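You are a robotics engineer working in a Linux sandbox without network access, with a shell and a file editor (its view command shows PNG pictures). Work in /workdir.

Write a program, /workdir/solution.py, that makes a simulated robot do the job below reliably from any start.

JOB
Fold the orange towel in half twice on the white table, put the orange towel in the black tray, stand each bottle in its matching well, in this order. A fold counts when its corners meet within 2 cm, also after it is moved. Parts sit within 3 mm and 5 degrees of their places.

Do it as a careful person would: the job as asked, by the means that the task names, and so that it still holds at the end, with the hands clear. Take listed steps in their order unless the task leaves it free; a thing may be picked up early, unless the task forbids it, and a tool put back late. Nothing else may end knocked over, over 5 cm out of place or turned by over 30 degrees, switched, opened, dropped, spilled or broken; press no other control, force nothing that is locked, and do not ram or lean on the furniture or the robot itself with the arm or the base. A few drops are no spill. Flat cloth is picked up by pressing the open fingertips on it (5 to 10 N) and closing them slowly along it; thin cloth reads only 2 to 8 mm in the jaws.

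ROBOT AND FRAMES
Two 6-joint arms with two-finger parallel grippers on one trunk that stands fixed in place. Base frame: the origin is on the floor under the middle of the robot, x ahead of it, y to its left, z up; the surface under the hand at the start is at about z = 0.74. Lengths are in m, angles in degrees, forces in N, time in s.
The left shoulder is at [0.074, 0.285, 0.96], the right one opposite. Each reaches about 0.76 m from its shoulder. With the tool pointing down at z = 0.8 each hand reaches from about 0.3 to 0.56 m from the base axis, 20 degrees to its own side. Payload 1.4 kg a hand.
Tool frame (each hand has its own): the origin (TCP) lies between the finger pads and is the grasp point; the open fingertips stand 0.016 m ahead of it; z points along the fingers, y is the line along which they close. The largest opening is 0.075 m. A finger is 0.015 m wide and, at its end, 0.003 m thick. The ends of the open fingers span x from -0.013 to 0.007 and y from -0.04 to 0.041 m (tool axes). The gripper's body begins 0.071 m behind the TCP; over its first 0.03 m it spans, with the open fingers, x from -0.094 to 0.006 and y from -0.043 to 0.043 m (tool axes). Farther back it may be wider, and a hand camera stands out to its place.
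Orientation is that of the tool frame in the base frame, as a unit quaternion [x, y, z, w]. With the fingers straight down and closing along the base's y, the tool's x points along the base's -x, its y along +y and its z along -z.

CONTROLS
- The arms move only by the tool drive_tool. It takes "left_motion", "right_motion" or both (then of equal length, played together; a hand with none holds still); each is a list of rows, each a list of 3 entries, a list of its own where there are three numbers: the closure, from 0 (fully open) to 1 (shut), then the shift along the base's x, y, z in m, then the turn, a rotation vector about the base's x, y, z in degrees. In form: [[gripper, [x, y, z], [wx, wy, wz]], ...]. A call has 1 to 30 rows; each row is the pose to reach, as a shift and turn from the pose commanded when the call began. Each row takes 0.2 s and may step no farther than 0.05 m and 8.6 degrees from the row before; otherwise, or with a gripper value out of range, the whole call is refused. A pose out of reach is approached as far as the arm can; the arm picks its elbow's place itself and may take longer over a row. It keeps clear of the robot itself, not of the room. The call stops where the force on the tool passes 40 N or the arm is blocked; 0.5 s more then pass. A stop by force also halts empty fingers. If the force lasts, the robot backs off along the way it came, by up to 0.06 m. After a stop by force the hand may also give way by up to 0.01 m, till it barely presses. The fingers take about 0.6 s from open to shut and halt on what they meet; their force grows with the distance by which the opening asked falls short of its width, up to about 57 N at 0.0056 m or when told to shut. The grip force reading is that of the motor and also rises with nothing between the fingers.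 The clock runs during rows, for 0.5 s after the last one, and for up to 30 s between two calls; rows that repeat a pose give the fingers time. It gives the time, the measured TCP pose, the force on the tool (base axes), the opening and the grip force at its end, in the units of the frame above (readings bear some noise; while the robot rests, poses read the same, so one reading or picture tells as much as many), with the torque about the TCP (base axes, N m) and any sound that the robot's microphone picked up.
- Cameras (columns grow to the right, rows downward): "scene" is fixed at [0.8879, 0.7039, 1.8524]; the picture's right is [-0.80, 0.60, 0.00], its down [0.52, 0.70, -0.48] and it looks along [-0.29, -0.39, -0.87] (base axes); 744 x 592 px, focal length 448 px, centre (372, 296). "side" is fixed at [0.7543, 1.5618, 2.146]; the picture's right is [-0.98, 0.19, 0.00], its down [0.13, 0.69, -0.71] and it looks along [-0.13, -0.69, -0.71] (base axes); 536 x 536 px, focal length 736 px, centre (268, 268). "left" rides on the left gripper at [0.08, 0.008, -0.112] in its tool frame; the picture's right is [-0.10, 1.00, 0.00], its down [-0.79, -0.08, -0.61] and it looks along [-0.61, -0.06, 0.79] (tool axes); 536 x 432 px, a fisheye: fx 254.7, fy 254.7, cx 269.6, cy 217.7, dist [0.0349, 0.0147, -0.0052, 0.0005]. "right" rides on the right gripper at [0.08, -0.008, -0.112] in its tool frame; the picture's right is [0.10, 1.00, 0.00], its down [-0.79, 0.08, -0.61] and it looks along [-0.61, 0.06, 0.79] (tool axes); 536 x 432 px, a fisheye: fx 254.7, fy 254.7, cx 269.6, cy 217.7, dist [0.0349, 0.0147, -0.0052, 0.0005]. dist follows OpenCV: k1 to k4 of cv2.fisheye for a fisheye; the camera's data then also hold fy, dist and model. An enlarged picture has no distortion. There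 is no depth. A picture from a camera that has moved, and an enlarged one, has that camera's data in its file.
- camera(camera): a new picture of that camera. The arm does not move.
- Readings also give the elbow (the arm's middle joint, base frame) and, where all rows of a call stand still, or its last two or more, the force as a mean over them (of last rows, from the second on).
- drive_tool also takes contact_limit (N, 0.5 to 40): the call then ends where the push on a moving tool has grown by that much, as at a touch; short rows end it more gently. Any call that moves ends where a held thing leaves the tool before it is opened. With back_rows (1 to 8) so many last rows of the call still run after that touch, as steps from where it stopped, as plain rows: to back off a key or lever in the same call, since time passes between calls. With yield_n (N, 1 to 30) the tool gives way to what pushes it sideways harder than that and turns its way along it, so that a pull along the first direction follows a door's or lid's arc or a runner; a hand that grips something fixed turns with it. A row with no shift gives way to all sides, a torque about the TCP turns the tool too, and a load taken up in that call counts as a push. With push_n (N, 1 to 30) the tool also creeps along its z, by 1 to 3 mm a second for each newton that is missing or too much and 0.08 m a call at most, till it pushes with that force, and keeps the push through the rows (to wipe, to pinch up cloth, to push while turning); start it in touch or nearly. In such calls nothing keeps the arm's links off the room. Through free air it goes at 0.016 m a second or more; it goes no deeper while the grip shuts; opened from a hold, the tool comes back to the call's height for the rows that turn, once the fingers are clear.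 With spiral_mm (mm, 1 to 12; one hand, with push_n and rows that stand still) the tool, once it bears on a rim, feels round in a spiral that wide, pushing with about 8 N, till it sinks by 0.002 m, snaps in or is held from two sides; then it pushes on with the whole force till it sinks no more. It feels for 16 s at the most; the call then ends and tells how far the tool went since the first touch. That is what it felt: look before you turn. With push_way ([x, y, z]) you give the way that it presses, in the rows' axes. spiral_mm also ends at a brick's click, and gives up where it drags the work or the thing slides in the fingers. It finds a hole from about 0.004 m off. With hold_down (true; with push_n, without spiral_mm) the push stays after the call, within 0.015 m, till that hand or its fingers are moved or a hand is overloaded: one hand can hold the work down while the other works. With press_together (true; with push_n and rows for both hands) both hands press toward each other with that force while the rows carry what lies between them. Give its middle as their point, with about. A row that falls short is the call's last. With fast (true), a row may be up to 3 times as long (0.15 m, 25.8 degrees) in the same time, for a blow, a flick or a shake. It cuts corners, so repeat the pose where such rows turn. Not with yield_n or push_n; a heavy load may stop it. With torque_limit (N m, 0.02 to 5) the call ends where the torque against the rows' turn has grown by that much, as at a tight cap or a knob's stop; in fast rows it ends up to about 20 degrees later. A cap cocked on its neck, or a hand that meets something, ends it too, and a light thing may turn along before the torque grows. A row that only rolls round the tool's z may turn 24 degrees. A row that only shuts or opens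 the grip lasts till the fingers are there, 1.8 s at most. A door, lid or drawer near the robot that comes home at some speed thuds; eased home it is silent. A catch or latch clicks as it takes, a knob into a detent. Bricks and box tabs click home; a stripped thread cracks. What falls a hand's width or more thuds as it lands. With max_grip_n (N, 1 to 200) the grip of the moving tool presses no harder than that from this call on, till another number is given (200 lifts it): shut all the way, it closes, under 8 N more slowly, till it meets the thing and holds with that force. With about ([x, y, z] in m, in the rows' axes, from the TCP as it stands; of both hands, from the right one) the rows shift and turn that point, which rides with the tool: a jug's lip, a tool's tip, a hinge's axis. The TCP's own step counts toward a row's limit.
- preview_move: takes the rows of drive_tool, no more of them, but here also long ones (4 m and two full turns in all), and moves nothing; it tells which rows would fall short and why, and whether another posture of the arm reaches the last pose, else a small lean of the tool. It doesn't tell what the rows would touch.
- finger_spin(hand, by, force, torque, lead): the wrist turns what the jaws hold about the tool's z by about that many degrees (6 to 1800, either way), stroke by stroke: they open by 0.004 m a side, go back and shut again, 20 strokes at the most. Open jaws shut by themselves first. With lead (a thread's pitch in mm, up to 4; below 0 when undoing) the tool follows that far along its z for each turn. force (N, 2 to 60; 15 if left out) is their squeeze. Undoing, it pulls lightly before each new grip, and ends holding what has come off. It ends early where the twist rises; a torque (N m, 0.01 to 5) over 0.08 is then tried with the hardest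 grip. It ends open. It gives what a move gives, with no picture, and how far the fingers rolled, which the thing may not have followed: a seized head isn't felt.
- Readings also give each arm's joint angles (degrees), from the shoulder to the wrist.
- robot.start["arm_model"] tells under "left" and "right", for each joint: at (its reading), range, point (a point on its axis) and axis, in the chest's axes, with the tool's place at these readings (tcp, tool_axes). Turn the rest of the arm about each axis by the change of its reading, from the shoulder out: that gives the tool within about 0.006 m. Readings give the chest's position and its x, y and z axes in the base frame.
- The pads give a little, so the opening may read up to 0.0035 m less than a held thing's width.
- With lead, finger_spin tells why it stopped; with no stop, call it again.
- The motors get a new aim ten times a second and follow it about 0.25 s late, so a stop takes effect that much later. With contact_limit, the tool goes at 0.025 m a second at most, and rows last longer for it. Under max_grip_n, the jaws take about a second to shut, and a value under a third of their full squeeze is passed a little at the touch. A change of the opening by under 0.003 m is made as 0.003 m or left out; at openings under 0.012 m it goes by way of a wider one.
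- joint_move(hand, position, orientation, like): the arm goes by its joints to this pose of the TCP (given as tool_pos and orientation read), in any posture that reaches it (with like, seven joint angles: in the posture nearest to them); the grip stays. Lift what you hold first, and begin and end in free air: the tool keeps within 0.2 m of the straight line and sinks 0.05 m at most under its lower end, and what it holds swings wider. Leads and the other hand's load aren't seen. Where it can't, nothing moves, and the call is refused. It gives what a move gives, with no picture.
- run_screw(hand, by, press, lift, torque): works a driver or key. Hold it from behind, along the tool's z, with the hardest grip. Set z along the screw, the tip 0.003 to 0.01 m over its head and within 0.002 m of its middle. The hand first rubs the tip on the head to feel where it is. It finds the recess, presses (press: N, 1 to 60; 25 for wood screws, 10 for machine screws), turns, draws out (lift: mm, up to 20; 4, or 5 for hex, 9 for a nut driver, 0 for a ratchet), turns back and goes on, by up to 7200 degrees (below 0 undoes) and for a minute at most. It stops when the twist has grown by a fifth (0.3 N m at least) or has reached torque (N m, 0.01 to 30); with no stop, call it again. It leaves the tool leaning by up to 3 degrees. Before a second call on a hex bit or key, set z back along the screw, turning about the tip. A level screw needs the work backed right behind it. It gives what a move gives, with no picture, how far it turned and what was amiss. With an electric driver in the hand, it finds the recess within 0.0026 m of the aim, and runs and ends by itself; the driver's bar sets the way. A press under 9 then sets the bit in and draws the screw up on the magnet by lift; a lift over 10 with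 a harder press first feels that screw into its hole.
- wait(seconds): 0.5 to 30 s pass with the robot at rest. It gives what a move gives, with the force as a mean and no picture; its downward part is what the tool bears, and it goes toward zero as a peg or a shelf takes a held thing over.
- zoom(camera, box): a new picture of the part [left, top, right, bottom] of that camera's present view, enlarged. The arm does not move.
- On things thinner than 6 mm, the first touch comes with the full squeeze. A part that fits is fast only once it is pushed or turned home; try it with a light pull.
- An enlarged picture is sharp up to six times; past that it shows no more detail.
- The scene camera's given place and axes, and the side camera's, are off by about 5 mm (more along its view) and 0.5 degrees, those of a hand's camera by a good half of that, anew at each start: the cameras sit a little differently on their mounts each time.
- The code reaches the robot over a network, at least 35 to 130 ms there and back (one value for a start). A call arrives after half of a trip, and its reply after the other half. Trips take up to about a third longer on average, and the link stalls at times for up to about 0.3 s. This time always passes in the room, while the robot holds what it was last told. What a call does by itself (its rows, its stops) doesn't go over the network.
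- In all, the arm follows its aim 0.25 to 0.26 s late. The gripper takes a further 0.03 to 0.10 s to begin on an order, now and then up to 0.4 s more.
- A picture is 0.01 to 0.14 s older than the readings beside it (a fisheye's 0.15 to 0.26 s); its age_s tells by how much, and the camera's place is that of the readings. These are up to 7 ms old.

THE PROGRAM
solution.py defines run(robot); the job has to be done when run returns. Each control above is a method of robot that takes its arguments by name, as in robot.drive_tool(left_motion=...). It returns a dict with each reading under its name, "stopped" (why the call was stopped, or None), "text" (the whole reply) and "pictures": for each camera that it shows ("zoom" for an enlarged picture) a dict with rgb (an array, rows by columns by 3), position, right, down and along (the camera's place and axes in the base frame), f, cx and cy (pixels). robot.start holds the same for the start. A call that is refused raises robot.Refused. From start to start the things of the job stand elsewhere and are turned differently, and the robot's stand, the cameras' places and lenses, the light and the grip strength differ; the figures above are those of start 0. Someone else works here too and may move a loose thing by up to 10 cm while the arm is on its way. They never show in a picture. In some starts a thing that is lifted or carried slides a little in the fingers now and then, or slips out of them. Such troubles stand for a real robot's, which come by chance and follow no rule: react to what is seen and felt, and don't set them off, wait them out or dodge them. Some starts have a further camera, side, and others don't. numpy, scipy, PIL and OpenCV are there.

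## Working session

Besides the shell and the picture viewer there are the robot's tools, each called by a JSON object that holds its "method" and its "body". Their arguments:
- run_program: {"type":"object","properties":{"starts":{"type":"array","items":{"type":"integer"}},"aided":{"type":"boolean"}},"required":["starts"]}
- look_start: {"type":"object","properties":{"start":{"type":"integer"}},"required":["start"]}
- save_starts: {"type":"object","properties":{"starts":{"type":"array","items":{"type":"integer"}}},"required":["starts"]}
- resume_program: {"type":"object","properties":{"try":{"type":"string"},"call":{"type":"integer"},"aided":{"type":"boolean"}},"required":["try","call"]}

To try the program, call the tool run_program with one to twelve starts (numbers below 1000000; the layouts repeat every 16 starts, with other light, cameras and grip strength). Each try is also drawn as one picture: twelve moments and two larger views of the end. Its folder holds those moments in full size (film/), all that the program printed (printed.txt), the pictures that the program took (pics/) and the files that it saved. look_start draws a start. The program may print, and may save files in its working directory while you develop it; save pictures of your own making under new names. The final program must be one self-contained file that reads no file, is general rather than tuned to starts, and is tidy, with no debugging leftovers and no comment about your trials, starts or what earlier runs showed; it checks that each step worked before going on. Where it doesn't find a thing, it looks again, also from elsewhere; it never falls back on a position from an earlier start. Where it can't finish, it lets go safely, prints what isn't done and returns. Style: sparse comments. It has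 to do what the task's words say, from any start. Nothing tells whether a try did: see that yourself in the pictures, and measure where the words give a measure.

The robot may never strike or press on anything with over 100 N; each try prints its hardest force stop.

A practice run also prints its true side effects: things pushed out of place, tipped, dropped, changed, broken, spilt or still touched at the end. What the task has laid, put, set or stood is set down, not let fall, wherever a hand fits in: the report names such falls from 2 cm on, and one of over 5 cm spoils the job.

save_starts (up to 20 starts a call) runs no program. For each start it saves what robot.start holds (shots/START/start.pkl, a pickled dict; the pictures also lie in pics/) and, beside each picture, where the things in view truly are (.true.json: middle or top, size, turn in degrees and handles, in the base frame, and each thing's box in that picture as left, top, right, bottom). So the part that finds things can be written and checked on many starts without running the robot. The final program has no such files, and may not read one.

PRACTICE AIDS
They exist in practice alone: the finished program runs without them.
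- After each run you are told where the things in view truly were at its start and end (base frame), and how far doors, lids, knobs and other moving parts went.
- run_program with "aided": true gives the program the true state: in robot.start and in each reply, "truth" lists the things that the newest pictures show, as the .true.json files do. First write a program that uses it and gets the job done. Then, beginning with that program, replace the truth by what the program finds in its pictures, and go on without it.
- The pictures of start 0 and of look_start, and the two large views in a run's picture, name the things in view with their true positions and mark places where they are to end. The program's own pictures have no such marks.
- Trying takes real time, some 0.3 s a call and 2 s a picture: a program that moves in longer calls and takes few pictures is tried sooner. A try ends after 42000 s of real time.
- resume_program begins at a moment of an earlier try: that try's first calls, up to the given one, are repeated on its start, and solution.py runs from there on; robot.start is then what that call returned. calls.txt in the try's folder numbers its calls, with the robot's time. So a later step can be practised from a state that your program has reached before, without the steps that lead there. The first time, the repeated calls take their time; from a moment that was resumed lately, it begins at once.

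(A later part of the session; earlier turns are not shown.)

View /tmp/m.png

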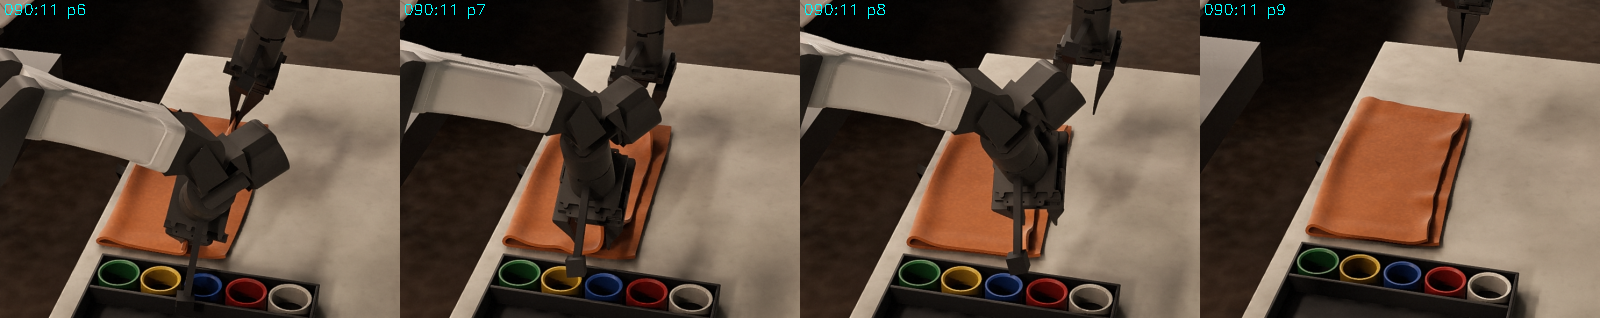

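```bash
cd /workdir && wc -l src/*.py dev/dbg2.py dev/s_*.py && cat dev/mk.sh
```

```text
    95 src/a_geometry.py
   126 src/b_view.py
   217 src/c_things.py
   310 src/d_arm.py
   211 src/e_cloth.py
   424 src/f_towel.py
   400 src/g_bottles.py
    56 src/h_run.py
   176 dev/dbg2.py
    35 dev/s_b2.py
    26 dev/s_bite.py
     7 dev/s_bot.py
    34 dev/s_d2.py
    22 dev/s_d3.py
    20 dev/s_d4.py
    45 dev/s_dr.py
    12 dev/s_f1.py
    11 dev/s_f2.py
    17 dev/s_f3.py
    28 dev/s_f4.py
    18 dev/s_fl.py
    28 dev/s_fl0.py
    15 dev/s_h1.py
    35 dev/s_hang.py
    37 dev/s_ir.py
    11 dev/s_jam.py
    21 dev/s_kin.py
    22 dev/s_l1.py
    17 dev/s_level.py
    60 dev/s_rep.py
    30 dev/s_rot.py
    26 dev/s_rub.py
    38 dev/s_sc.py
     8 dev/s_st.py
    14 dev/s_tw.py
    55 dev/s_un.py
     3 dev/s_var.py
    33 dev/s_vw.py
  2743 total
#!/bin/bash
# mk.sh [stage] : dev build (with dev/s_STAGE.py as entry) ; mk.sh final : the program without logging
cd /workdir
if [ "$1" = final ]; then
  cat src/[a-h]_*.py | grep -v '^ *LOG(' > solution.py
else
  cat src/[a-h]_*.py dev/dbg2.py > solution.py
  [ -n "$1" ] && cat dev/s_$1.py >> solution.py
fi
python3 -m py_compile solution.py && rm -rf __pycache__ && wc -l solution.py
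```

```bash
cd /workdir && cat src/a_*.py src/b_*.py
```

```text
"""Folds a towel twice, lays it in the tray and stands the bottles in their wells."""
import contextlib
import copy
import functools
import itertools
import math
from collections import namedtuple

import cv2
import numpy as np
from scipy.optimize import least_squares
from scipy.spatial.transform import Rotation as Rot

TABLE = 0.74
MAX_OPEN = 0.075
UP = np.array([0.0, 0.0, 1.0])
DOWN_POSE = np.diag([-1.0, 1.0, -1.0])
TIPS = np.array([0.0, 0.0, 0.016])
TIP_HALF = 0.0035
PLATE = np.array([0.163, 0.44, 0.885])
CAMERA = np.array([0.08, 0.0, -0.112])
FINGER = np.array([[0.004, 0, 0.016], [0.004, 0.003, 0.016], [-0.003, 0, 0.016], [0.006, 0.025, -0.05],
                   [0.006, 0.025, -0.065], [0.006, 0, -0.065], [-0.07, 0, -0.065]])


class Setback(Exception):
    """A step did not work out and has to be begun anew."""


def unit(v):
    v = np.asarray(v, float)
    return v / (np.linalg.norm(v, axis=-1, keepdims=True) + 1e-12)


def dist(a, b):
    return float(np.linalg.norm(np.asarray(a, float) - np.asarray(b, float)))


def at(xy, z):
    xy = np.asarray(xy, float)[..., :2]
    return np.concatenate([xy, np.broadcast_to(z, xy.shape[:-1])[..., None]], -1)


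def heading(v):
    return math.degrees(math.atan2(v[1], v[0]))


def way(deg):
    return np.stack([np.cos(np.radians(deg)), np.sin(np.radians(deg))], -1)


def wrap(deg, period=360.0):
    return (deg + period / 2) % period - period / 2


def turn(axis, deg):
    return cv2.Rodrigues(unit(axis) * math.radians(deg))[0]


def swing(a, b):
    """The least turn that takes one direction into another."""
    return turn(np.cross(a, b), math.degrees(math.atan2(np.linalg.norm(np.cross(a, b)), np.dot(a, b))))


def angle(r0, r1):
    return math.degrees(math.acos(np.clip((np.trace(r0.T @ r1) - 1) / 2, -1, 1)))


def lattice(low, high, cell):
    return np.stack(np.meshgrid(*(np.arange(a, b, cell) for a, b in zip(low, high))), -1)


def ramp(x, zero, one):
    return np.clip((x - zero) / (one - zero), 0, 1)


def tool_rot(yaw, tilt=0.0):
    """Fingers down, leaning by tilt towards yaw, closing level and across yaw."""
    return turn(UP, yaw) @ turn([0, 1, 0], -tilt) @ DOWN_POSE


def leaning(toward, deg):
    """Swings fingers that point down by deg towards a heading."""
    return turn(at(way(toward - 90), 0), deg)


def plate_gap(points):
    """Distance of points from the plate that carries the arms."""
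    return np.max([points[..., 0] - PLATE[0], np.abs(points[..., 1]) - PLATE[1], points[..., 2] - PLATE[2], 0.83 - points[..., 2]], 0)


def closure(width):
    return float(np.clip(1 - width / MAX_OPEN, 0, 1))


HUES = {'orange': (19, 11, 0.42), 'red': (358, 12, 0.38), 'yellow': (44, 13, 0.4), 'green': (125, 45, 0.26), 'blue': (220, 30, 0.3)}


def balance(rgb):
    """Colour of white in a picture, from its brighter, pale pixels."""
    p = rgb.reshape(-1, 3)[::5].astype(float)
    top = p.max(1)
    p = p[(p.min(1) > 0.55 * top) & (top < 250)]
    level = p.mean(1)
    return np.median(p[level >= np.percentile(level, 60)], 0)


class View:
    """A picture with its camera."""

    def __init__(self, pic, white):
        self.pos = np.array(pic['position'], float)
        self.rot = Rot.from_matrix(np.array([pic['right'], pic['down'], pic['along']], float).T).as_matrix()
        self.f, self.c = float(pic['f']), np.array([pic['cx'], pic['cy']], float) - 0.5
        self.k = np.array(pic['dist'], float) if pic.get('model') == 'fisheye' else None
        self.rgb = cv2.GaussianBlur((pic['rgb'] / white).astype(np.float32), (0, 0), 0.7 if self.k is not None else 1.2)
        self.hsv = cv2.cvtColor(self.rgb, cv2.COLOR_RGB2HSV)
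        rows, cols = self.rgb.shape[:2]
        self.clear = np.zeros((rows, cols), np.uint8)
        self.clear[2:-2, 2:-2] = 1
        if self.k is not None:
            self.clear[np.linalg.norm(lattice((0, 0), (cols, rows), 1) - self.c, axis=-1) > 1.08 * self.f] = 0
        self.field = self.clear.copy()

    def _bent(self, t):
        k = self.k
        return t * (1 + t * t * (k[0] + t * t * (k[1] + t * t * (k[2] + t * t * k[3]))))

    def project(self, points):
        p = (np.asarray(points, float) - self.pos) @ self.rot
        if self.k is None:
            return self.c + self.f * p[..., :2] / np.maximum(p[..., 2:], 1e-2)
        r = np.hypot(p[..., :1], p[..., 1:2]) + 1e-12
        return self.c + self.f * p[..., :2] / r * self._bent(np.minimum(np.arctan2(r, p[..., 2:]), 1.7))

    def hide(self, points, rim=0.02):
        """Marks the hull of these points as covered."""
        hull = cv2.convexHull(self.project(points).round().astype(np.int32))
        cv2.fillConvexPoly(self.clear, hull, 0)
        cv2.polylines(self.clear, [hull], True, 0, max(1, int(2 * rim * self.f)))

    def anew(self, bare=False):
        """The same picture with a mask of its own; a bare one has nothing marked as covered."""
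        view = copy.copy(self)
        view.clear = (self.field if bare else self.clear).copy()
        return view

    def pick(self, image, pixels):
        u = np.asarray(pixels, np.float32)
        flat = u.reshape(-1, u.shape[-2], 2)
        out = cv2.remap(image.astype(np.float32), flat[..., 0], flat[..., 1], cv2.INTER_LINEAR)
        return out.reshape(u.shape[:-1] + image.shape[2:])

    def sample(self, image, points):
        return self.pick(image, self.project(points))

    def tint(self, name):
        """How well each pixel matches a colour, from 0 to 1."""
        hue, colour, light = np.moveaxis(self.hsv, -1, 0)
        if name == 'black':
            return ramp(light, 0.42, 0.28) * ramp(colour * light, 0.16, 0.1)
        if name == 'white':
            return ramp(light, 0.3, 0.45) * ramp(colour, 0.36, 0.24)
        middle, span, vivid = HUES[name]
        return ramp(np.abs(wrap(hue - middle)), span + 2, span - 2) * ramp(colour, vivid - 0.08, vivid + 0.08) * ramp(light, 0.08, 0.16)

    def match(self, parts, places, least=0.7):
        """Score of a pattern at each place; a part is (weight, image, points as seen from the place)."""
        score = 0.0
        for weight, image, points in parts:
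            u = self.project(places[..., None, :] + points)
            seen = self.pick(self.clear, u)
            score = score + weight * (self.pick(image, u) * seen).sum(-1) / np.maximum(seen.sum(-1), least * seen.shape[-1])
        return score

    def fit(self, outline, spread):
        """Parameters that lay a model's lines on the picture's edges, and the share that found an edge.

        outline(parameters) lists (points, sign): the left of the line is brighter (1), darker (-1) or just other (0).
        """
        spread = np.asarray(spread, float)
        logs = np.log(self.rgb + 0.08)
        draws = np.random.default_rng(0).standard_normal((900, len(spread)))

        def trace(z):
            lines = [(self.project(points), sign) for points, sign in outline(z * spread)]
            return (np.concatenate([(u[1:] + u[:-1]) / 2 for u, _ in lines]),
                    np.concatenate([unit(np.diff(u, axis=0)) @ [[0, -1], [1, 0]] for u, _ in lines]),
                    np.concatenate([[sign] * (len(u) - 1) for u, sign in lines]))

        z, width = np.zeros(len(spread)), 1.2
        pixel = max(1.0, self.f / 450)
        for _ in range(2):
            u, normal, sign = trace(z)
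            slope = np.stack([((trace(z + 0.05 * e)[0] - u) * normal).sum(1) / 0.05 for e in np.eye(len(z))]) / pixel
            seen = self.pick(self.clear, u) > 0.99
            if seen.sum() < 10:
                return z * spread, 0.0
            u, normal, sign, slope = u[seen], normal[seen], sign[seen], slope[:, seen]
            reach = int(np.clip(2.5 * width * np.linalg.norm(slope, axis=0).max(), 6, 45))
            ticks = np.arange(-reach, reach + 0.1, 0.5)
            line = u[:, None] + pixel * ticks[:, None] * normal[:, None]
            step = pixel * normal[:, None]
            ahead, behind = self.pick(logs, line + step), self.pick(logs, line - step)
            change = np.where(sign[:, None] == 0, np.linalg.norm(ahead - behind, axis=-1),
                              sign[:, None] * (ahead.max(-1) - behind.max(-1)))
            edges = np.maximum(change, 0) / (np.abs(change) + 0.2) * self.pick(self.clear, line)
            mean, scatter = z.copy(), np.eye(len(z)) * width
            for _ in range(7):
                tries = mean + draws @ scatter
                shifts = (tries - z) @ slope
                blur = max(0.4, 0.3 * shifts.std(0).mean())
                soft = (edges[:, None] * np.exp(-0.5 * ((ticks[:, None] - ticks) / blur) ** 2)).max(-1)
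                found = soft[np.arange(len(u)), np.clip(np.round(2 * (shifts + reach)).astype(int), 0, len(ticks) - 1)]
                best = np.argsort(0.5 * (tries ** 2).sum(1) - 100 * found.mean(1))[:40]
                mean = tries[best].mean(0)
                scatter = 1.3 * np.linalg.cholesky(np.cov(tries[best].T).reshape(len(z), -1) + 1e-6 * np.eye(len(z))).T
            z, width = mean, 0.5
        return z * spread, float((found[best[0]] > 0.25).mean())
```

```bash
cd /workdir && cat src/d_*.py
```

```text
class Kinematics:
    """Closed-form reach of one arm, with lengths taken from the arm model."""

    def __init__(self, model, chest):
        p, axes = np.array(model['point']), np.array(model['axis'])
        self.base, self.height = p[0][:2] + chest[:2], p[1][2] + chest[2]
        self.offset = dist(p[1][:2], p[0][:2])
        self.upper, self.fore = dist(p[3], p[1]), dist(p[4], p[3])
        self.kink = model['at'][3] - math.degrees(math.acos(unit(p[3] - p[1]) @ unit(p[4] - p[3])))
        centre = p[6] + axes[6] * ((p[5] - p[6]) @ axes[6])
        self.wrist = dist(centre, p[4])
        self.centre = np.array(model['tool_axes']) @ (centre - np.array(model['tcp']))

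    def angles(self, pos, rot):
        """The six joints' angles for a pose, in radians, and how far the arm could still stretch."""
        w = pos + rot @ self.centre
        slew = math.atan2(w[1] - self.base[1], w[0] - self.base[0])
        c, s = math.cos(slew), math.sin(slew)
        x, y, z = (np.array([[c, s, 0], [-s, c, 0], [0, 0, 1]]) @ rot).T
        pitch = math.atan2(z[0], z[2]) % (2 * math.pi)
        out = math.hypot(w[0] - self.base[0], w[1] - self.base[1]) - self.offset - self.wrist * math.sin(pitch)
        up = w[2] - self.height - self.wrist * math.cos(pitch)
        span = math.hypot(out, up)
        bend = math.acos(max(-1, min(1, (span ** 2 - self.upper ** 2 - self.fore ** 2) / (2 * self.upper * self.fore))))
        shoulder = math.atan2(out, up) - math.atan2(self.fore * math.sin(bend), self.upper + self.fore * math.cos(bend))
        roll = -math.atan2(*(v[0] * math.cos(pitch) - v[2] * math.sin(pitch) for v in (y, x)))
        side = -math.atan2(z[1], math.hypot(z[0], z[2]))
        return np.array([slew, shoulder, bend, pitch - shoulder - bend, side, roll]), self.upper + self.fore - span

    def pose(self, angles):
        links, slopes = np.array([self.upper, self.fore, self.wrist]), np.cumsum(angles[1:4])
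        slew = cv2.Rodrigues(UP * angles[0])[0]
        rot = slew
        for axis in ([0, slopes[2], 0.0], [angles[4], 0, 0.0], [0.0, 0, angles[5]]):
            rot = rot @ cv2.Rodrigues(np.array(axis))[0]
        w = slew @ [self.offset + links @ np.sin(slopes), 0, self.height + links @ np.cos(slopes)]
        return w + [*self.base, 0] - rot @ self.centre, rot

    def offset_pose(self, pos, rot, offsets):
        """The pose that results when the joints stand off by so much."""
        angles = self.angles(pos, rot)[0]
        moved, turned = self.pose(angles + offsets)
        return pos + moved - self.pose(angles)[0], turned

    def margin(self, pos, rot, offsets, most_roll):
        """Room left to the nearest limit, in degrees or, for the stretch, millimetres."""
        angles, stretch = self.angles(pos, rot)
        slew, shoulder, bend, wrist, side, roll = np.degrees(angles - offsets)
        return min(1000 * stretch, 170 - bend - self.kink, 88 - abs(wrist - self.kink), 88 - abs(side), most_roll - abs(roll),
                   118 - shoulder, shoulder + 60, 120 - abs(slew))


def between(a, b, t):
    """A pose between two; the hand turns about the vertical the way that faces away from the robot."""
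    first, last = (Rot.from_matrix(pose[1] @ DOWN_POSE).as_euler('YXZ') for pose in (a, b))
    if angle(a[1], b[1]) < 60:
        rot = Rot.from_rotvec(Rot.from_matrix(b[1] @ a[1].T).as_rotvec() * t).as_matrix() @ a[1]
    else:
        rot = Rot.from_euler('YXZ', first + (last - first) * t).as_matrix() @ DOWN_POSE
    return a[0] + (b[0] - a[0]) * t, rot


class Arm:
    """One arm: keeps the commanded pose, turns paths into rows and looks through the hand's camera."""

    def __init__(self, rig, hand):
        self.rig, self.hand = rig, hand
        start = rig.robot.start
        self.kin = Kinematics(start['arm_model'][hand], np.array(start['chest position']))
        self.white, self.floor = balance(start['pictures'][hand]['rgb']), TABLE
        self.offsets, self.mount, self.calibrated = np.zeros(6), np.zeros(3), 0.85
        self.aim, self.aim_rot, self.grip = self.pos, self.rot, closure(self.width)

    def true(self, pos, rot, sign=1):
        """A pose as read with the joints' offsets taken out or, with sign -1, the other way round."""
        return self.kin.offset_pose(pos, rot, sign * self.offsets)

    def correct(self, offsets):
        aim = self.true(self.aim, self.aim_rot, -1)
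        self.offsets = offsets
        self.aim, self.aim_rot = self.true(*aim)

    def margin(self, pos, rot, most_roll=124):
        return self.kin.margin(pos, rot, self.offsets, most_roll)

    @property
    def read(self):
        last = self.rig.last
        return np.array(last[self.hand + '_tool_pos'], float), Rot.from_quat(last[self.hand + '_orientation']).as_matrix()

    @property
    def pos(self):
        return self.true(*self.read)[0]

    @property
    def rot(self):
        return self.true(*self.read)[1]

    @property
    def width(self):
        return float(self.rig.last[self.hand + '_width'])

    @property
    def force(self):
        return np.array(self.rig.last[self.hand + '_contact_force'], float)

    @property
    def tips(self):
        return self.pos + self.rot @ TIPS

    @property
    def lowest(self):
        return self.tips[2] - np.abs(self.rot[2, :2]) @ [TIP_HALF, self.width / 2]

    def radial(self, point):
        return heading(point[:2] - self.kin.base)

    def eased(self, point, rot, need=16, about=TIPS):
        """The pose that puts a point of the tool here, leaned and rolled no more than the reach asks for."""
        best = (-1e9, None)
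        for deg in sorted(range(-30, 80, 2), key=abs):
            lean = leaning(self.radial(point), deg) @ rot
            roll = math.degrees(self.kin.angles(point - lean @ about, lean)[0][5] - self.offsets[5])
            lean = lean @ turn(UP, np.clip(roll, -116, 116) - roll)
            pos = point - lean @ about
            best = max(best, (self.margin(pos, lean, 134) - 0.02 * abs(deg), (pos, lean)), key=lambda b: b[0])
            if best[0] > need:
                break
        return best[1]

    def steps(self, path, step=0.04, count=None):
        """Poses one row apart along a path of (position, rotation)."""
        poses, a = [], (self.aim, self.aim_rot)
        for b in path:
            n = count or max(1, math.ceil(dist(a[0], b[0]) / step - 1e-6), math.ceil(angle(a[1], b[1]) / 7.4))
            while True:
                leg = [between(a, b, i / n) for i in range(n + 1)]
                if max(angle(u[1], v[1]) for u, v in zip(leg, leg[1:])) <= 7.5:
                    break
                n += 1
            poses, a = poses + leg[1:], b
        return poses

    def rows(self, poses):
        origin, turned = self.true(self.aim, self.aim_rot, -1)
        return [[float(grip), (pos - origin).tolist(), Rot.from_matrix(rot @ turned.T).as_rotvec(degrees=True).tolist()]
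                for grip, (pos, rot) in zip(np.broadcast_to(self.grip, len(poses)), (self.true(*pose, -1) for pose in poses))]

    def follow(self, path, step=0.04, **options):
        return self.rig.play({self: self.steps(path, step)}, **options)

    def shift(self, by, step=0.02, **options):
        return self.follow([(self.aim + by, self.aim_rot)], step, **options)

    def nudge(self, by, turned=np.eye(3), rise=0.02):
        """Corrects the pose by coming at it anew from above and from one side, so that the joints' friction always acts alike."""
        aim, rot = self.aim + by, turned @ self.aim_rot
        out = at(aim[:2] - self.kin.base, 0)
        aside = 0.01 * (np.cross(UP, out) - out)
        return self.follow([(aim + UP * rise + aside, rot), (aim + UP * rise * 0.6, rot), (aim, rot)], 0.012)

    def travel(self, pos, rot, width=None):
        """Goes to a pose by way of a height that is clear of all things."""
        if width is not None:
            self.grip = closure(width)
        a, b = (self.aim, self.aim_rot), (pos, rot)
        if dist(a[0][:2], b[0][:2]) > 0.03 or angle(a[1], b[1]) > 25:
            corners = [a] + [(at(p, max(p[2], TABLE + 0.17 + 0.06 * abs(r[2, 0]))), r) for p, r in (a, b)] + [b]
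        else:
            corners = [a, b]
        path = []
        for u, v in zip(corners, corners[1:]):
            n = math.ceil(max(dist(u[0], v[0]) / 0.04, angle(u[1], v[1]) / 6.5) - 1e-3)
            path += [self.eased(*between(u, v, (i + 1) / n), 10, np.zeros(3)) for i in range(n)]
        return self.follow(path[:-1] + [b], 0.044)

    def open(self, width, rows=2, **options):
        self.grip = closure(width)
        return self.rig.play({self: [(self.aim, self.aim_rot)] * rows}, **options)

    def shut_along(self, poses, lead, **options):
        """Shuts the fingers evenly along these poses; they are told to be shut some rows before the last."""
        self.grip = np.minimum(np.linspace(self.grip, 1 + (1 - self.grip) * lead / (len(poses) - lead), len(poses) + 1)[1:], 1)
        arrived = self.rig.play({self: poses}, **options)
        self.grip = 1.0
        return arrived or self.open(0, 5)

    def look(self, box=None, rest=True):
        if rest:
            self.rig.wait()
        robot = self.rig.robot
        pic = robot.zoom(camera=self.hand, box=box)['pictures']['zoom'] if box else robot.camera(camera=self.hand)['pictures'][self.hand]
        view, (pos, rot) = View(pic, self.white), self.read
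        view.pos, view.rot = self.pos + self.rot @ ((view.pos - pos) @ rot + self.mount), self.rot @ rot.T @ view.rot
        if not box and self.width > 0.055 and self.calibrated < 0.95:
            self.calibrate(view)
        hide_hand(view, self.pos, self.rot, self.width)
        hide_plate(view)
        return view

    @staticmethod
    def coverage(points, pos, rot):
        """The share of these points that the camera sees past the fingers from a pose."""
        rays = unit((points - pos) @ rot - CAMERA)
        ahead = np.degrees(np.arctan2(-rays[:, 0], rays[:, 2]))
        return (ramp(ahead, -10, -4) * ramp(ahead, np.where(np.abs(rays[:, 1]) < 0.17, 48, 32), 26) * (np.abs(rays[:, 1]) < 0.7)).mean()

    def overlook(self, points):
        """Looks at these points from where the camera best takes them in."""
        middle, best = points.mean(0), (-1e9, None)
        for back, z, tilt, spin in itertools.product(np.arange(-0.06, 0.31, 0.03), np.arange(0.93, 1.14, 0.025),
                                                     range(0, 46, 5), (0, -30, 30)):
            out = self.radial(middle)
            pos, rot = at(middle[:2] - back * way(out), z), leaning(out, tilt) @ tool_rot(out + spin)
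            if pos[0] < 0.2 or self.margin(pos, rot) < 12:
                continue
            eye = pos + rot @ CAMERA - middle
            slant = math.degrees(math.acos(unit(eye)[2]))
            score = self.coverage(points, pos, rot) - 0.003 * slant - 0.2 * np.linalg.norm(eye) - 0.0003 * abs(spin)
            best = max(best, (score, (pos, rot)), key=lambda b: b[0])
        self.travel(*best[1], MAX_OPEN)
        return self.look()

    def peer(self, point, out, half):
        """An enlarged picture of what lies round a point, taken aslant from this side of it."""
        best, points = (-1e9, None), at(point[:2] + box_rim(np.array([half, half]), 2), point[2])
        for rise, spin, ahead, aside in itertools.product((50, 60, 70), range(-100, 101, 25), range(-20, 41, 10), range(-30, 31, 15)):
            eye = point + 0.27 * at(out * way(rise)[0], way(rise)[1])
            rot = leaning(self.radial(eye), ahead) @ leaning(self.radial(eye) + 90, aside) @ tool_rot(self.radial(eye) + spin)
            pos = eye - rot @ CAMERA
            if pos[0] > 0.24:
                score = min(self.margin(pos, rot), 14) + 30 * self.coverage(points, pos, rot) - 0.2 * rise - 0.03 * (abs(ahead) + abs(aside))
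                best = max(best, (score, (pos, rot)), key=lambda b: b[0])
        self.travel(*best[1], MAX_OPEN)
        view = self.look()
        middle, span = view.project(point), np.array([1.24, 1]) * view.f * half / 0.24
        return view, self.look(np.clip([middle - span, middle + span], 0, view.rgb.shape[1::-1]).round().astype(int).ravel().tolist(), False)

    def vantages(self, points, count):
        """Poses that all have these points in view and differ as much as they can."""
        draws, poses = np.random.default_rng(0).uniform(-1, 1, (3000, 6)), []
        for x, y, z, spin, ahead, aside in draws:
            pos = at(points.mean(0)[:2] + [0.17 * x - 0.05, 0.28 * y], 1.01 + 0.08 * z)
            out = self.radial(pos)
            rot = leaning(out, 20 + 25 * ahead) @ leaning(out + 90, 25 * aside) @ tool_rot(out + 70 * spin)
            if pos[0] > 0.23 and self.margin(pos, rot) > 14:
                poses.append((self.coverage(points, pos, rot), pos, rot))
        poses = [pose[1:] for pose in sorted(poses, key=lambda pose: -pose[0])[:40]]
        angles = np.array([self.kin.angles(*pose)[0] for pose in poses]) * [1, 1, 1, 1, 1, 0.3]
        chosen = [0]
        while len(chosen) < count:
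            chosen.append(np.linalg.norm(angles[:, None] - angles[chosen], axis=-1).min(1).argmax())
        return [poses[i] for i in chosen]

    def calibrate(self, view):
        """Measures how the camera sits on its mount from the outline of the open fingers."""
        corners = np.array([[-0.0186, 0.0228], [0.0022, 0.0043], [0.0019, 0.0014], [-0.0074, 0.0013], [-0.0327, 0.0062]])
        edge = np.concatenate([np.linspace(a, b, 4, endpoint=False) for a, b in zip(corners, corners[1:])])
        edge, pos, rot = at(edge + [0, self.width / 2], TIPS[2]), self.pos, self.rot
        x, found = view.fit(lambda x: [(pos + (e + at(x, 0)) @ rot.T, 1) for e in (edge[::-1], edge * [1, -1, 1])], [0.003, 0.003])
        if found > self.calibrated:
            self.mount, self.calibrated = self.mount - at(x, 0), found
            view.pos = view.pos - rot @ at(x, 0)
            LOG('mount', self.hand, 1000 * self.mount, found)

    def park(self):
        side = math.copysign(1, self.kin.base[1])
        self.travel(*self.eased(np.array([0.28, 0.42 * side, 0.98]), tool_rot(20 * side)), MAX_OPEN)


class Rig:
    """Both arms and the latest readings."""

    def __init__(self, robot):
        self.robot, self.last = robot, robot.start
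        self.left, self.right = Arm(self, 'left'), Arm(self, 'right')

    def play(self, plans, **options):
        """Runs poses on one or both arms; tells whether they got there."""
        n = max(len(poses) for poses in plans.values())
        for i in range(0, n, 30):
            parts = {arm: (poses + poses[-1:] * n)[i:min(n, i + 30)] for arm, poses in plans.items()}
            self.last = self.robot.drive_tool(**options, **{arm.hand + '_motion': arm.rows(poses) for arm, poses in parts.items()})
            arrived, short = not self.last['stopped'], 'out of reach' in self.last['text']
            for arm, poses in parts.items():
                arm.aim, arm.aim_rot = poses[-1]
                astray = dist(arm.pos, arm.aim) > (0.012 if short else 0.045) or angle(arm.rot, arm.aim_rot) > (3 if short else 12)
                LOG('call', arm, astray)
                if astray or self.last['stopped']:
                    arm.aim, arm.aim_rot, arrived = arm.pos, arm.rot, False
            if not arrived:
                return False
        return True

    def together(self, paths, step=0.03, **options):
        """Moves both arms through paths of equally many legs, leg by leg in step."""
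        plans, start = {arm: [] for arm in paths}, {arm: (arm.aim, arm.aim_rot) for arm in paths}
        for legs in zip(*paths.values()):
            n = max(len(arm.steps([leg], step)) for arm, leg in zip(paths, legs))
            for arm, leg in zip(paths, legs):
                plans[arm] += arm.steps([leg], count=n)
                arm.aim, arm.aim_rot = leg
        for arm in paths:
            arm.aim, arm.aim_rot = start[arm]
        return self.play(plans, **options)

    def wait(self):
        self.last = self.robot.wait(seconds=0.5)
```

```bash
cd /workdir && cat src/e_*.py
```

```text
Corner = namedtuple('Corner', 'tip out clean opening')
DIAGONALS = {'NR': 225, 'NL': 135, 'FL': 45, 'FR': 315}
ONE_LAYER, TWO_LAYERS, ROLLED = np.array([[0.001, 0.005], [0.002, 0.008], [0.005, 0.01]])


class Shape:
    """The outline of the towel as it lies, running anticlockwise, and its corners."""
    STEP = 0.002

    def __init__(self, rim, hidden, area):
        self.rim, self.hidden, self.area = rim, hidden, area
        self.middle = (rim.min(0) + rim.max(0)) / 2
        self.corners = self._corners()

    @classmethod
    def find(cls, view, middle, half=0.42, z=TABLE + 0.005):
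        cell = half / 220
        grid = at(lattice(middle[:2] - half, middle[:2] + half, cell), z)
        seen = (view.sample(view.clear, grid) > 0.5).astype(np.uint8)
        seen[[0, -1]], seen[:, [0, -1]] = 0, 0
        cloth = cv2.GaussianBlur(view.sample(view.tint('orange'), grid), (0, 0), 1.0) * seen > 0.5
        rims = cv2.findContours(cloth.astype(np.uint8), cv2.RETR_EXTERNAL, cv2.CHAIN_APPROX_NONE)[0]
        rim = max(rims, key=cv2.contourArea, default=None)
        if rim is None or cv2.contourArea(rim) < 400:
            return None
        cols, rows = rim[::-1, 0].T
        points, hidden = grid[rows, cols, :2], cv2.erode(seen, np.ones((5, 5), np.uint8))[rows, cols] == 0
        points = (np.roll(points, 1, 0) + points + np.roll(points, -1, 0)) / 3
        run = np.concatenate([[0], np.cumsum(np.linalg.norm(np.diff(points, axis=0), axis=1))])
        even = np.stack([np.interp(np.arange(0, run[-1], cls.STEP), run, c) for c in (*points.T, hidden)], -1)
        return cls(even[:, :2], even[:, 2] > 0, cv2.contourArea(rim) * cell ** 2)

    def _corners(self):
        n = len(self.rim)
        back, ahead = (unit(np.roll(self.rim, k, 0) - self.rim) for k in (10, -10))
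        bend = np.degrees(np.arctan2(back[:, 1] * ahead[:, 0] - back[:, 0] * ahead[:, 1], (back * ahead).sum(1))) % 360
        corners = []
        for i in np.flatnonzero((bend < 150) & (bend <= np.min([np.roll(bend, k) for k in range(-10, 11)], 0))):
            if self.hidden[np.arange(i - 6, i + 7) % n].any():
                continue
            arms, rough = [], 0.0
            for side in (-1, 1):
                index = (i + side * np.arange(3, 26)) % n
                points = self.rim[index[~self.hidden[index]]]
                arms.append(unit(points[len(points) // 2:].mean(0) - points[:len(points) // 2].mean(0)))
                rough = max(rough, np.abs((points - points.mean(0)) @ [-arms[-1][1], arms[-1][0]]).max())
            opening = (heading(arms[0]) - heading(arms[1])) % 360
            clean = ramp(abs(opening - 88), 32, 10) * ramp(rough, 0.005, 0.0018)
            corners.append(Corner(self.rim[i], -way(heading(arms[1]) + opening / 2), float(clean), opening))
        return [corner for corner in corners if corner.opening < 160]

    def masked(self, point):
        return (np.linalg.norm(self.rim[self.hidden] - point, axis=1) < 0.05).any()

    def extreme(self, out):
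        """The part of the outline that lies farthest in one direction, as a corner."""
        reach = np.where(self.hidden, -9, self.rim @ out)
        return Corner(self.rim[reach > reach.max() - 0.003].mean(0), out, 0.0, 170.0)

    def corner(self, toward):
        """What serves best as the corner that points about this way."""
        out = way(toward)
        return max(self.corners + [self.extreme(out)],
                   key=lambda c: c.clean + 0.4 * ramp(c.opening, 150, 100) + 0.8 * c.out @ out + 10 * c.tip @ out)

    @property
    def quad(self):
        return {name: self.corner(out) for name, out in DIAGONALS.items()}

    @property
    def flat(self):
        """Whether it shows four square corners a full side apart, with straight edges between them."""
        corners = list(self.quad.values())
        return all(a.clean > 0.25 and abs(dist(a.tip, b.tip) - SIDE) < 0.033 and self.strays(b.tip, a.tip) < 0.017
                   for a, b in zip(corners, corners[1:] + corners[:1]))

    def oblong(self):
        """The corners of the least rectangle round it, near right, near left, far left, far right, and how full that is."""
        middle, size, spin = cv2.minAreaRect(self.rim.astype(np.float32))
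        box = cv2.boxPoints((middle, size, spin)).astype(float)
        return np.array([box[(box @ way(out)).argmax()] for out in (225, 135, 45, 315)]), self.area / (size[0] * size[1])

    def strays(self, a, b):
        """How far the outline departs from the straight line, on its way from one point to another."""
        i, j = (np.linalg.norm(self.rim - p, axis=1).argmin() for p in (a, b))
        index = np.arange(i, i + (j - i) % len(self.rim) + 1) % len(self.rim)
        return np.abs((self.rim[index] - a) @ way(heading(b - a) + 90))[~self.hidden[index]].max(initial=0)


def tip_near(view, guess, out, z, radius, band=1.0):
    """The outermost bit of towel around a point, or None where the towel does not end there; z gives its lower and upper face."""
    grid = lattice(guess - radius, guess + radius, 0.001)
    around = (np.linalg.norm(grid - guess, axis=-1) < radius) & (np.abs((grid - guess) @ [-out[1], out[0]]) < band)
    cloth = np.all([view.sample(view.tint('orange'), at(grid, level)) > 0.5 for level in z], 0) & around
    count, labels, stats, _ = cv2.connectedComponentsWithStats(cv2.morphologyEx(cloth.astype(np.uint8), cv2.MORPH_OPEN, np.ones((3, 3), np.uint8)))
    if count < 2 or stats[1:, cv2.CC_STAT_AREA].max() < 30:
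        return None
    points = grid[labels == 1 + stats[1:, cv2.CC_STAT_AREA].argmax()]
    reach = points @ out
    tip = points[reach > reach.max() - 0.0012].mean(0)
    return tip if dist(tip, guess) < radius - 0.004 and view.sample(view.clear, at([tip + 0.004 * out], z[1]))[0] > 0.5 else None


def edge_near(view, guess, out, z, radius):
    """Where the towel ends on the line through a point."""
    seen = tip_near(view, guess, out, z, radius, 0.004)
    return None if seen is None else guess + out * ((seen - guess) @ out)


def corner_near(view, guess, out, z, radius):
    """Where the outermost edges of a corner would meet, whichever layer they belong to."""
    guess = tip_near(view, guess, out, z, radius)
    if guess is None:
        return None
    sides = way(heading(out) + np.array([45, -45]))
    edges = [edge_near(view, guess - 0.022 * other, side, z, 0.025) for side, other in (sides, sides[::-1])]
    return guess + sum(side * ((edge - guess) @ side) for side, edge in zip(sides, edges) if edge is not None)


def grip_rot(arm, point, yaw, slack=(0,), bank=np.eye(3), least=-20):
    """A turn of the hand that reaches the table here and closes about across yaw, or None."""
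    best = (-1e9, None)
    for off, tilt in itertools.product(slack, range(least, 43, 4)):
        rot = bank @ tool_rot(yaw + off, tilt)
        margin = min(arm.margin(at(point, z) - rot @ TIPS, rot) for z in (TABLE - 0.012, TABLE + 0.05))
        score = min(margin, 25) - 0.1 * abs(tilt) - 0.1 * abs(wrap(off, 180)) - 0.01 * abs(wrap(yaw + off - arm.radial(point)))
        best = max(best, (score, rot, margin), key=lambda b: b[0])
    return best[1] if best[2] > 14 else None


def scoop_rot(arm, point, inward, yaw, bank=25):
    """As grip_rot, banked so that the outer finger stands on the table and the inner one over the towel."""
    return grip_rot(arm, point, yaw, (0, -10, 10), leaning(heading(inward), bank))


def pinch(arm, corner, offset, rot, width, locate, within=0.003, faces=ONE_LAYER):
    """Presses the open fingertips down at an offset from a corner of the towel and shuts them along the table.

    Gives the corner and where the fingers met. The corner is measured anew close by, unless it is too ragged for that (locate is None).
    """
    if rot is None:
        raise Setback('the towel is out of reach')
    drop = abs(rot[2, 1]) * width / 2
    pose = lambda xy, z: (at(xy, z + drop + abs(rot[2, 0]) * TIP_HALF) - rot @ TIPS, rot)
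    hover = corner.tip + offset - 0.015 * rot[:2, 0]
    arm.travel(*arm.eased(at(hover, TABLE + 0.1), rot), width)
    arm.follow([arm.eased(at(hover, TABLE + 0.05 + drop), rot, 12)], 0.03)
    view = arm.look()
    seen = locate and locate(view, corner.tip, corner.out, arm.floor + faces, 0.045)
    tip = corner.tip if seen is None else seen
    beyond, *inside = view.sample(view.tint('orange'), at(tip - corner.out * np.array([[-0.035], [0.02], [0.04], [0.06]]), TABLE))
    if max(inside) < 0.5 or locate and beyond > 0.5:
        raise Setback('the towel is not where it was')
    LOG('hover', arm.hand, 1000 * (tip - corner.tip))
    give = float(np.clip(0.06 * dist(tip, arm.kin.base) ** 2, 0.005, 0.012))
    aim, deep = tip + offset + (arm.aim - arm.pos)[:2], np.clip(arm.floor, TABLE - 0.003, TABLE + 0.003) - give - 0.001
    for attempt in range(4):
        arm.follow([pose(aim, deep + 0.04)], 0.02)
        arm.follow([pose(aim, deep)], 0.008)
        view = locate and arm.look()
        if abs(arm.lowest - TABLE) > 0.025:
            raise Setback('the hand did not get down to the table')
        arm.floor = arm.lowest
        seen = locate and locate(view, tip, corner.out, arm.floor + faces, 0.03)
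        tip = tip if seen is None else seen
        miss = tip + offset - arm.tips[:2]
        LOG('touch', arm.hand, 'floor', arm.floor, 'miss', 1000 * miss, seen is None, rig_force(arm))
        if attempt == 3 or np.linalg.norm(miss) < within and arm.floor - deep > give / 2:
            break
        aim, deep = aim + miss, min(arm.floor - give, TABLE)
        arm.shift(UP * (arm.floor + 0.025 - deep))
    wanted = 8 if drop < 0.003 else 3
    if arm.force[2] > wanted + 5:
        deep = max(deep, arm.floor - max(0.003, (arm.floor - deep) * (wanted + 3) / arm.force[2]))
    for _ in range(3):
        if arm.force[2] > wanted:
            break
        deep, before = deep - 0.004, arm.floor
        arm.follow([pose(aim, deep)])
        arm.floor = arm.lowest
        if before - arm.floor < 0.0015:
            break
    shut = arm.shut_along([pose(aim, deep - drop * ramp(row, 0.5, 10)) for row in range(1, 14)], 3, max_grip_n=40)
    grip = arm.tips[:2]
    LOG('shut', arm.hand, 1000 * (arm.tips - at(tip + offset, arm.floor)), rig_force(arm))
    arm.follow([pose(aim, arm.floor + 0.025 - drop)], 0.02)
    LOG('held', arm.hand, arm.width)
    if not shut or arm.width < 0.001:
        raise Setback('the fingers did not catch the towel')
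    return tip, grip


def scoop(arm, corner, offset, rot, width, locate, faces):
    """A pinch with a banked hand, tried up to three times, each a little otherwise."""
    closing = rot[:2, 1] * np.sign(rot[:2, 1] @ offset)
    for left, deeper, bank in ((2, 0, 0), (1, 0.003, -2), (0, 0, 2)):
        try:
            return pinch(arm, corner, offset + deeper * closing, leaning(heading(closing), bank) @ rot, width, locate, faces=faces)
        except Setback as setback:
            LOG('setback', setback)
            let_go(arm)
            if not left:
                raise


def let_go(arm, width=0.04, back=np.zeros(2)):
    arm.open(width, max_grip_n=200)
    arm.shift(at(back, 0.015))
    arm.travel(*arm.eased(at(arm.tips, TABLE + 0.12), arm.aim_rot))
```

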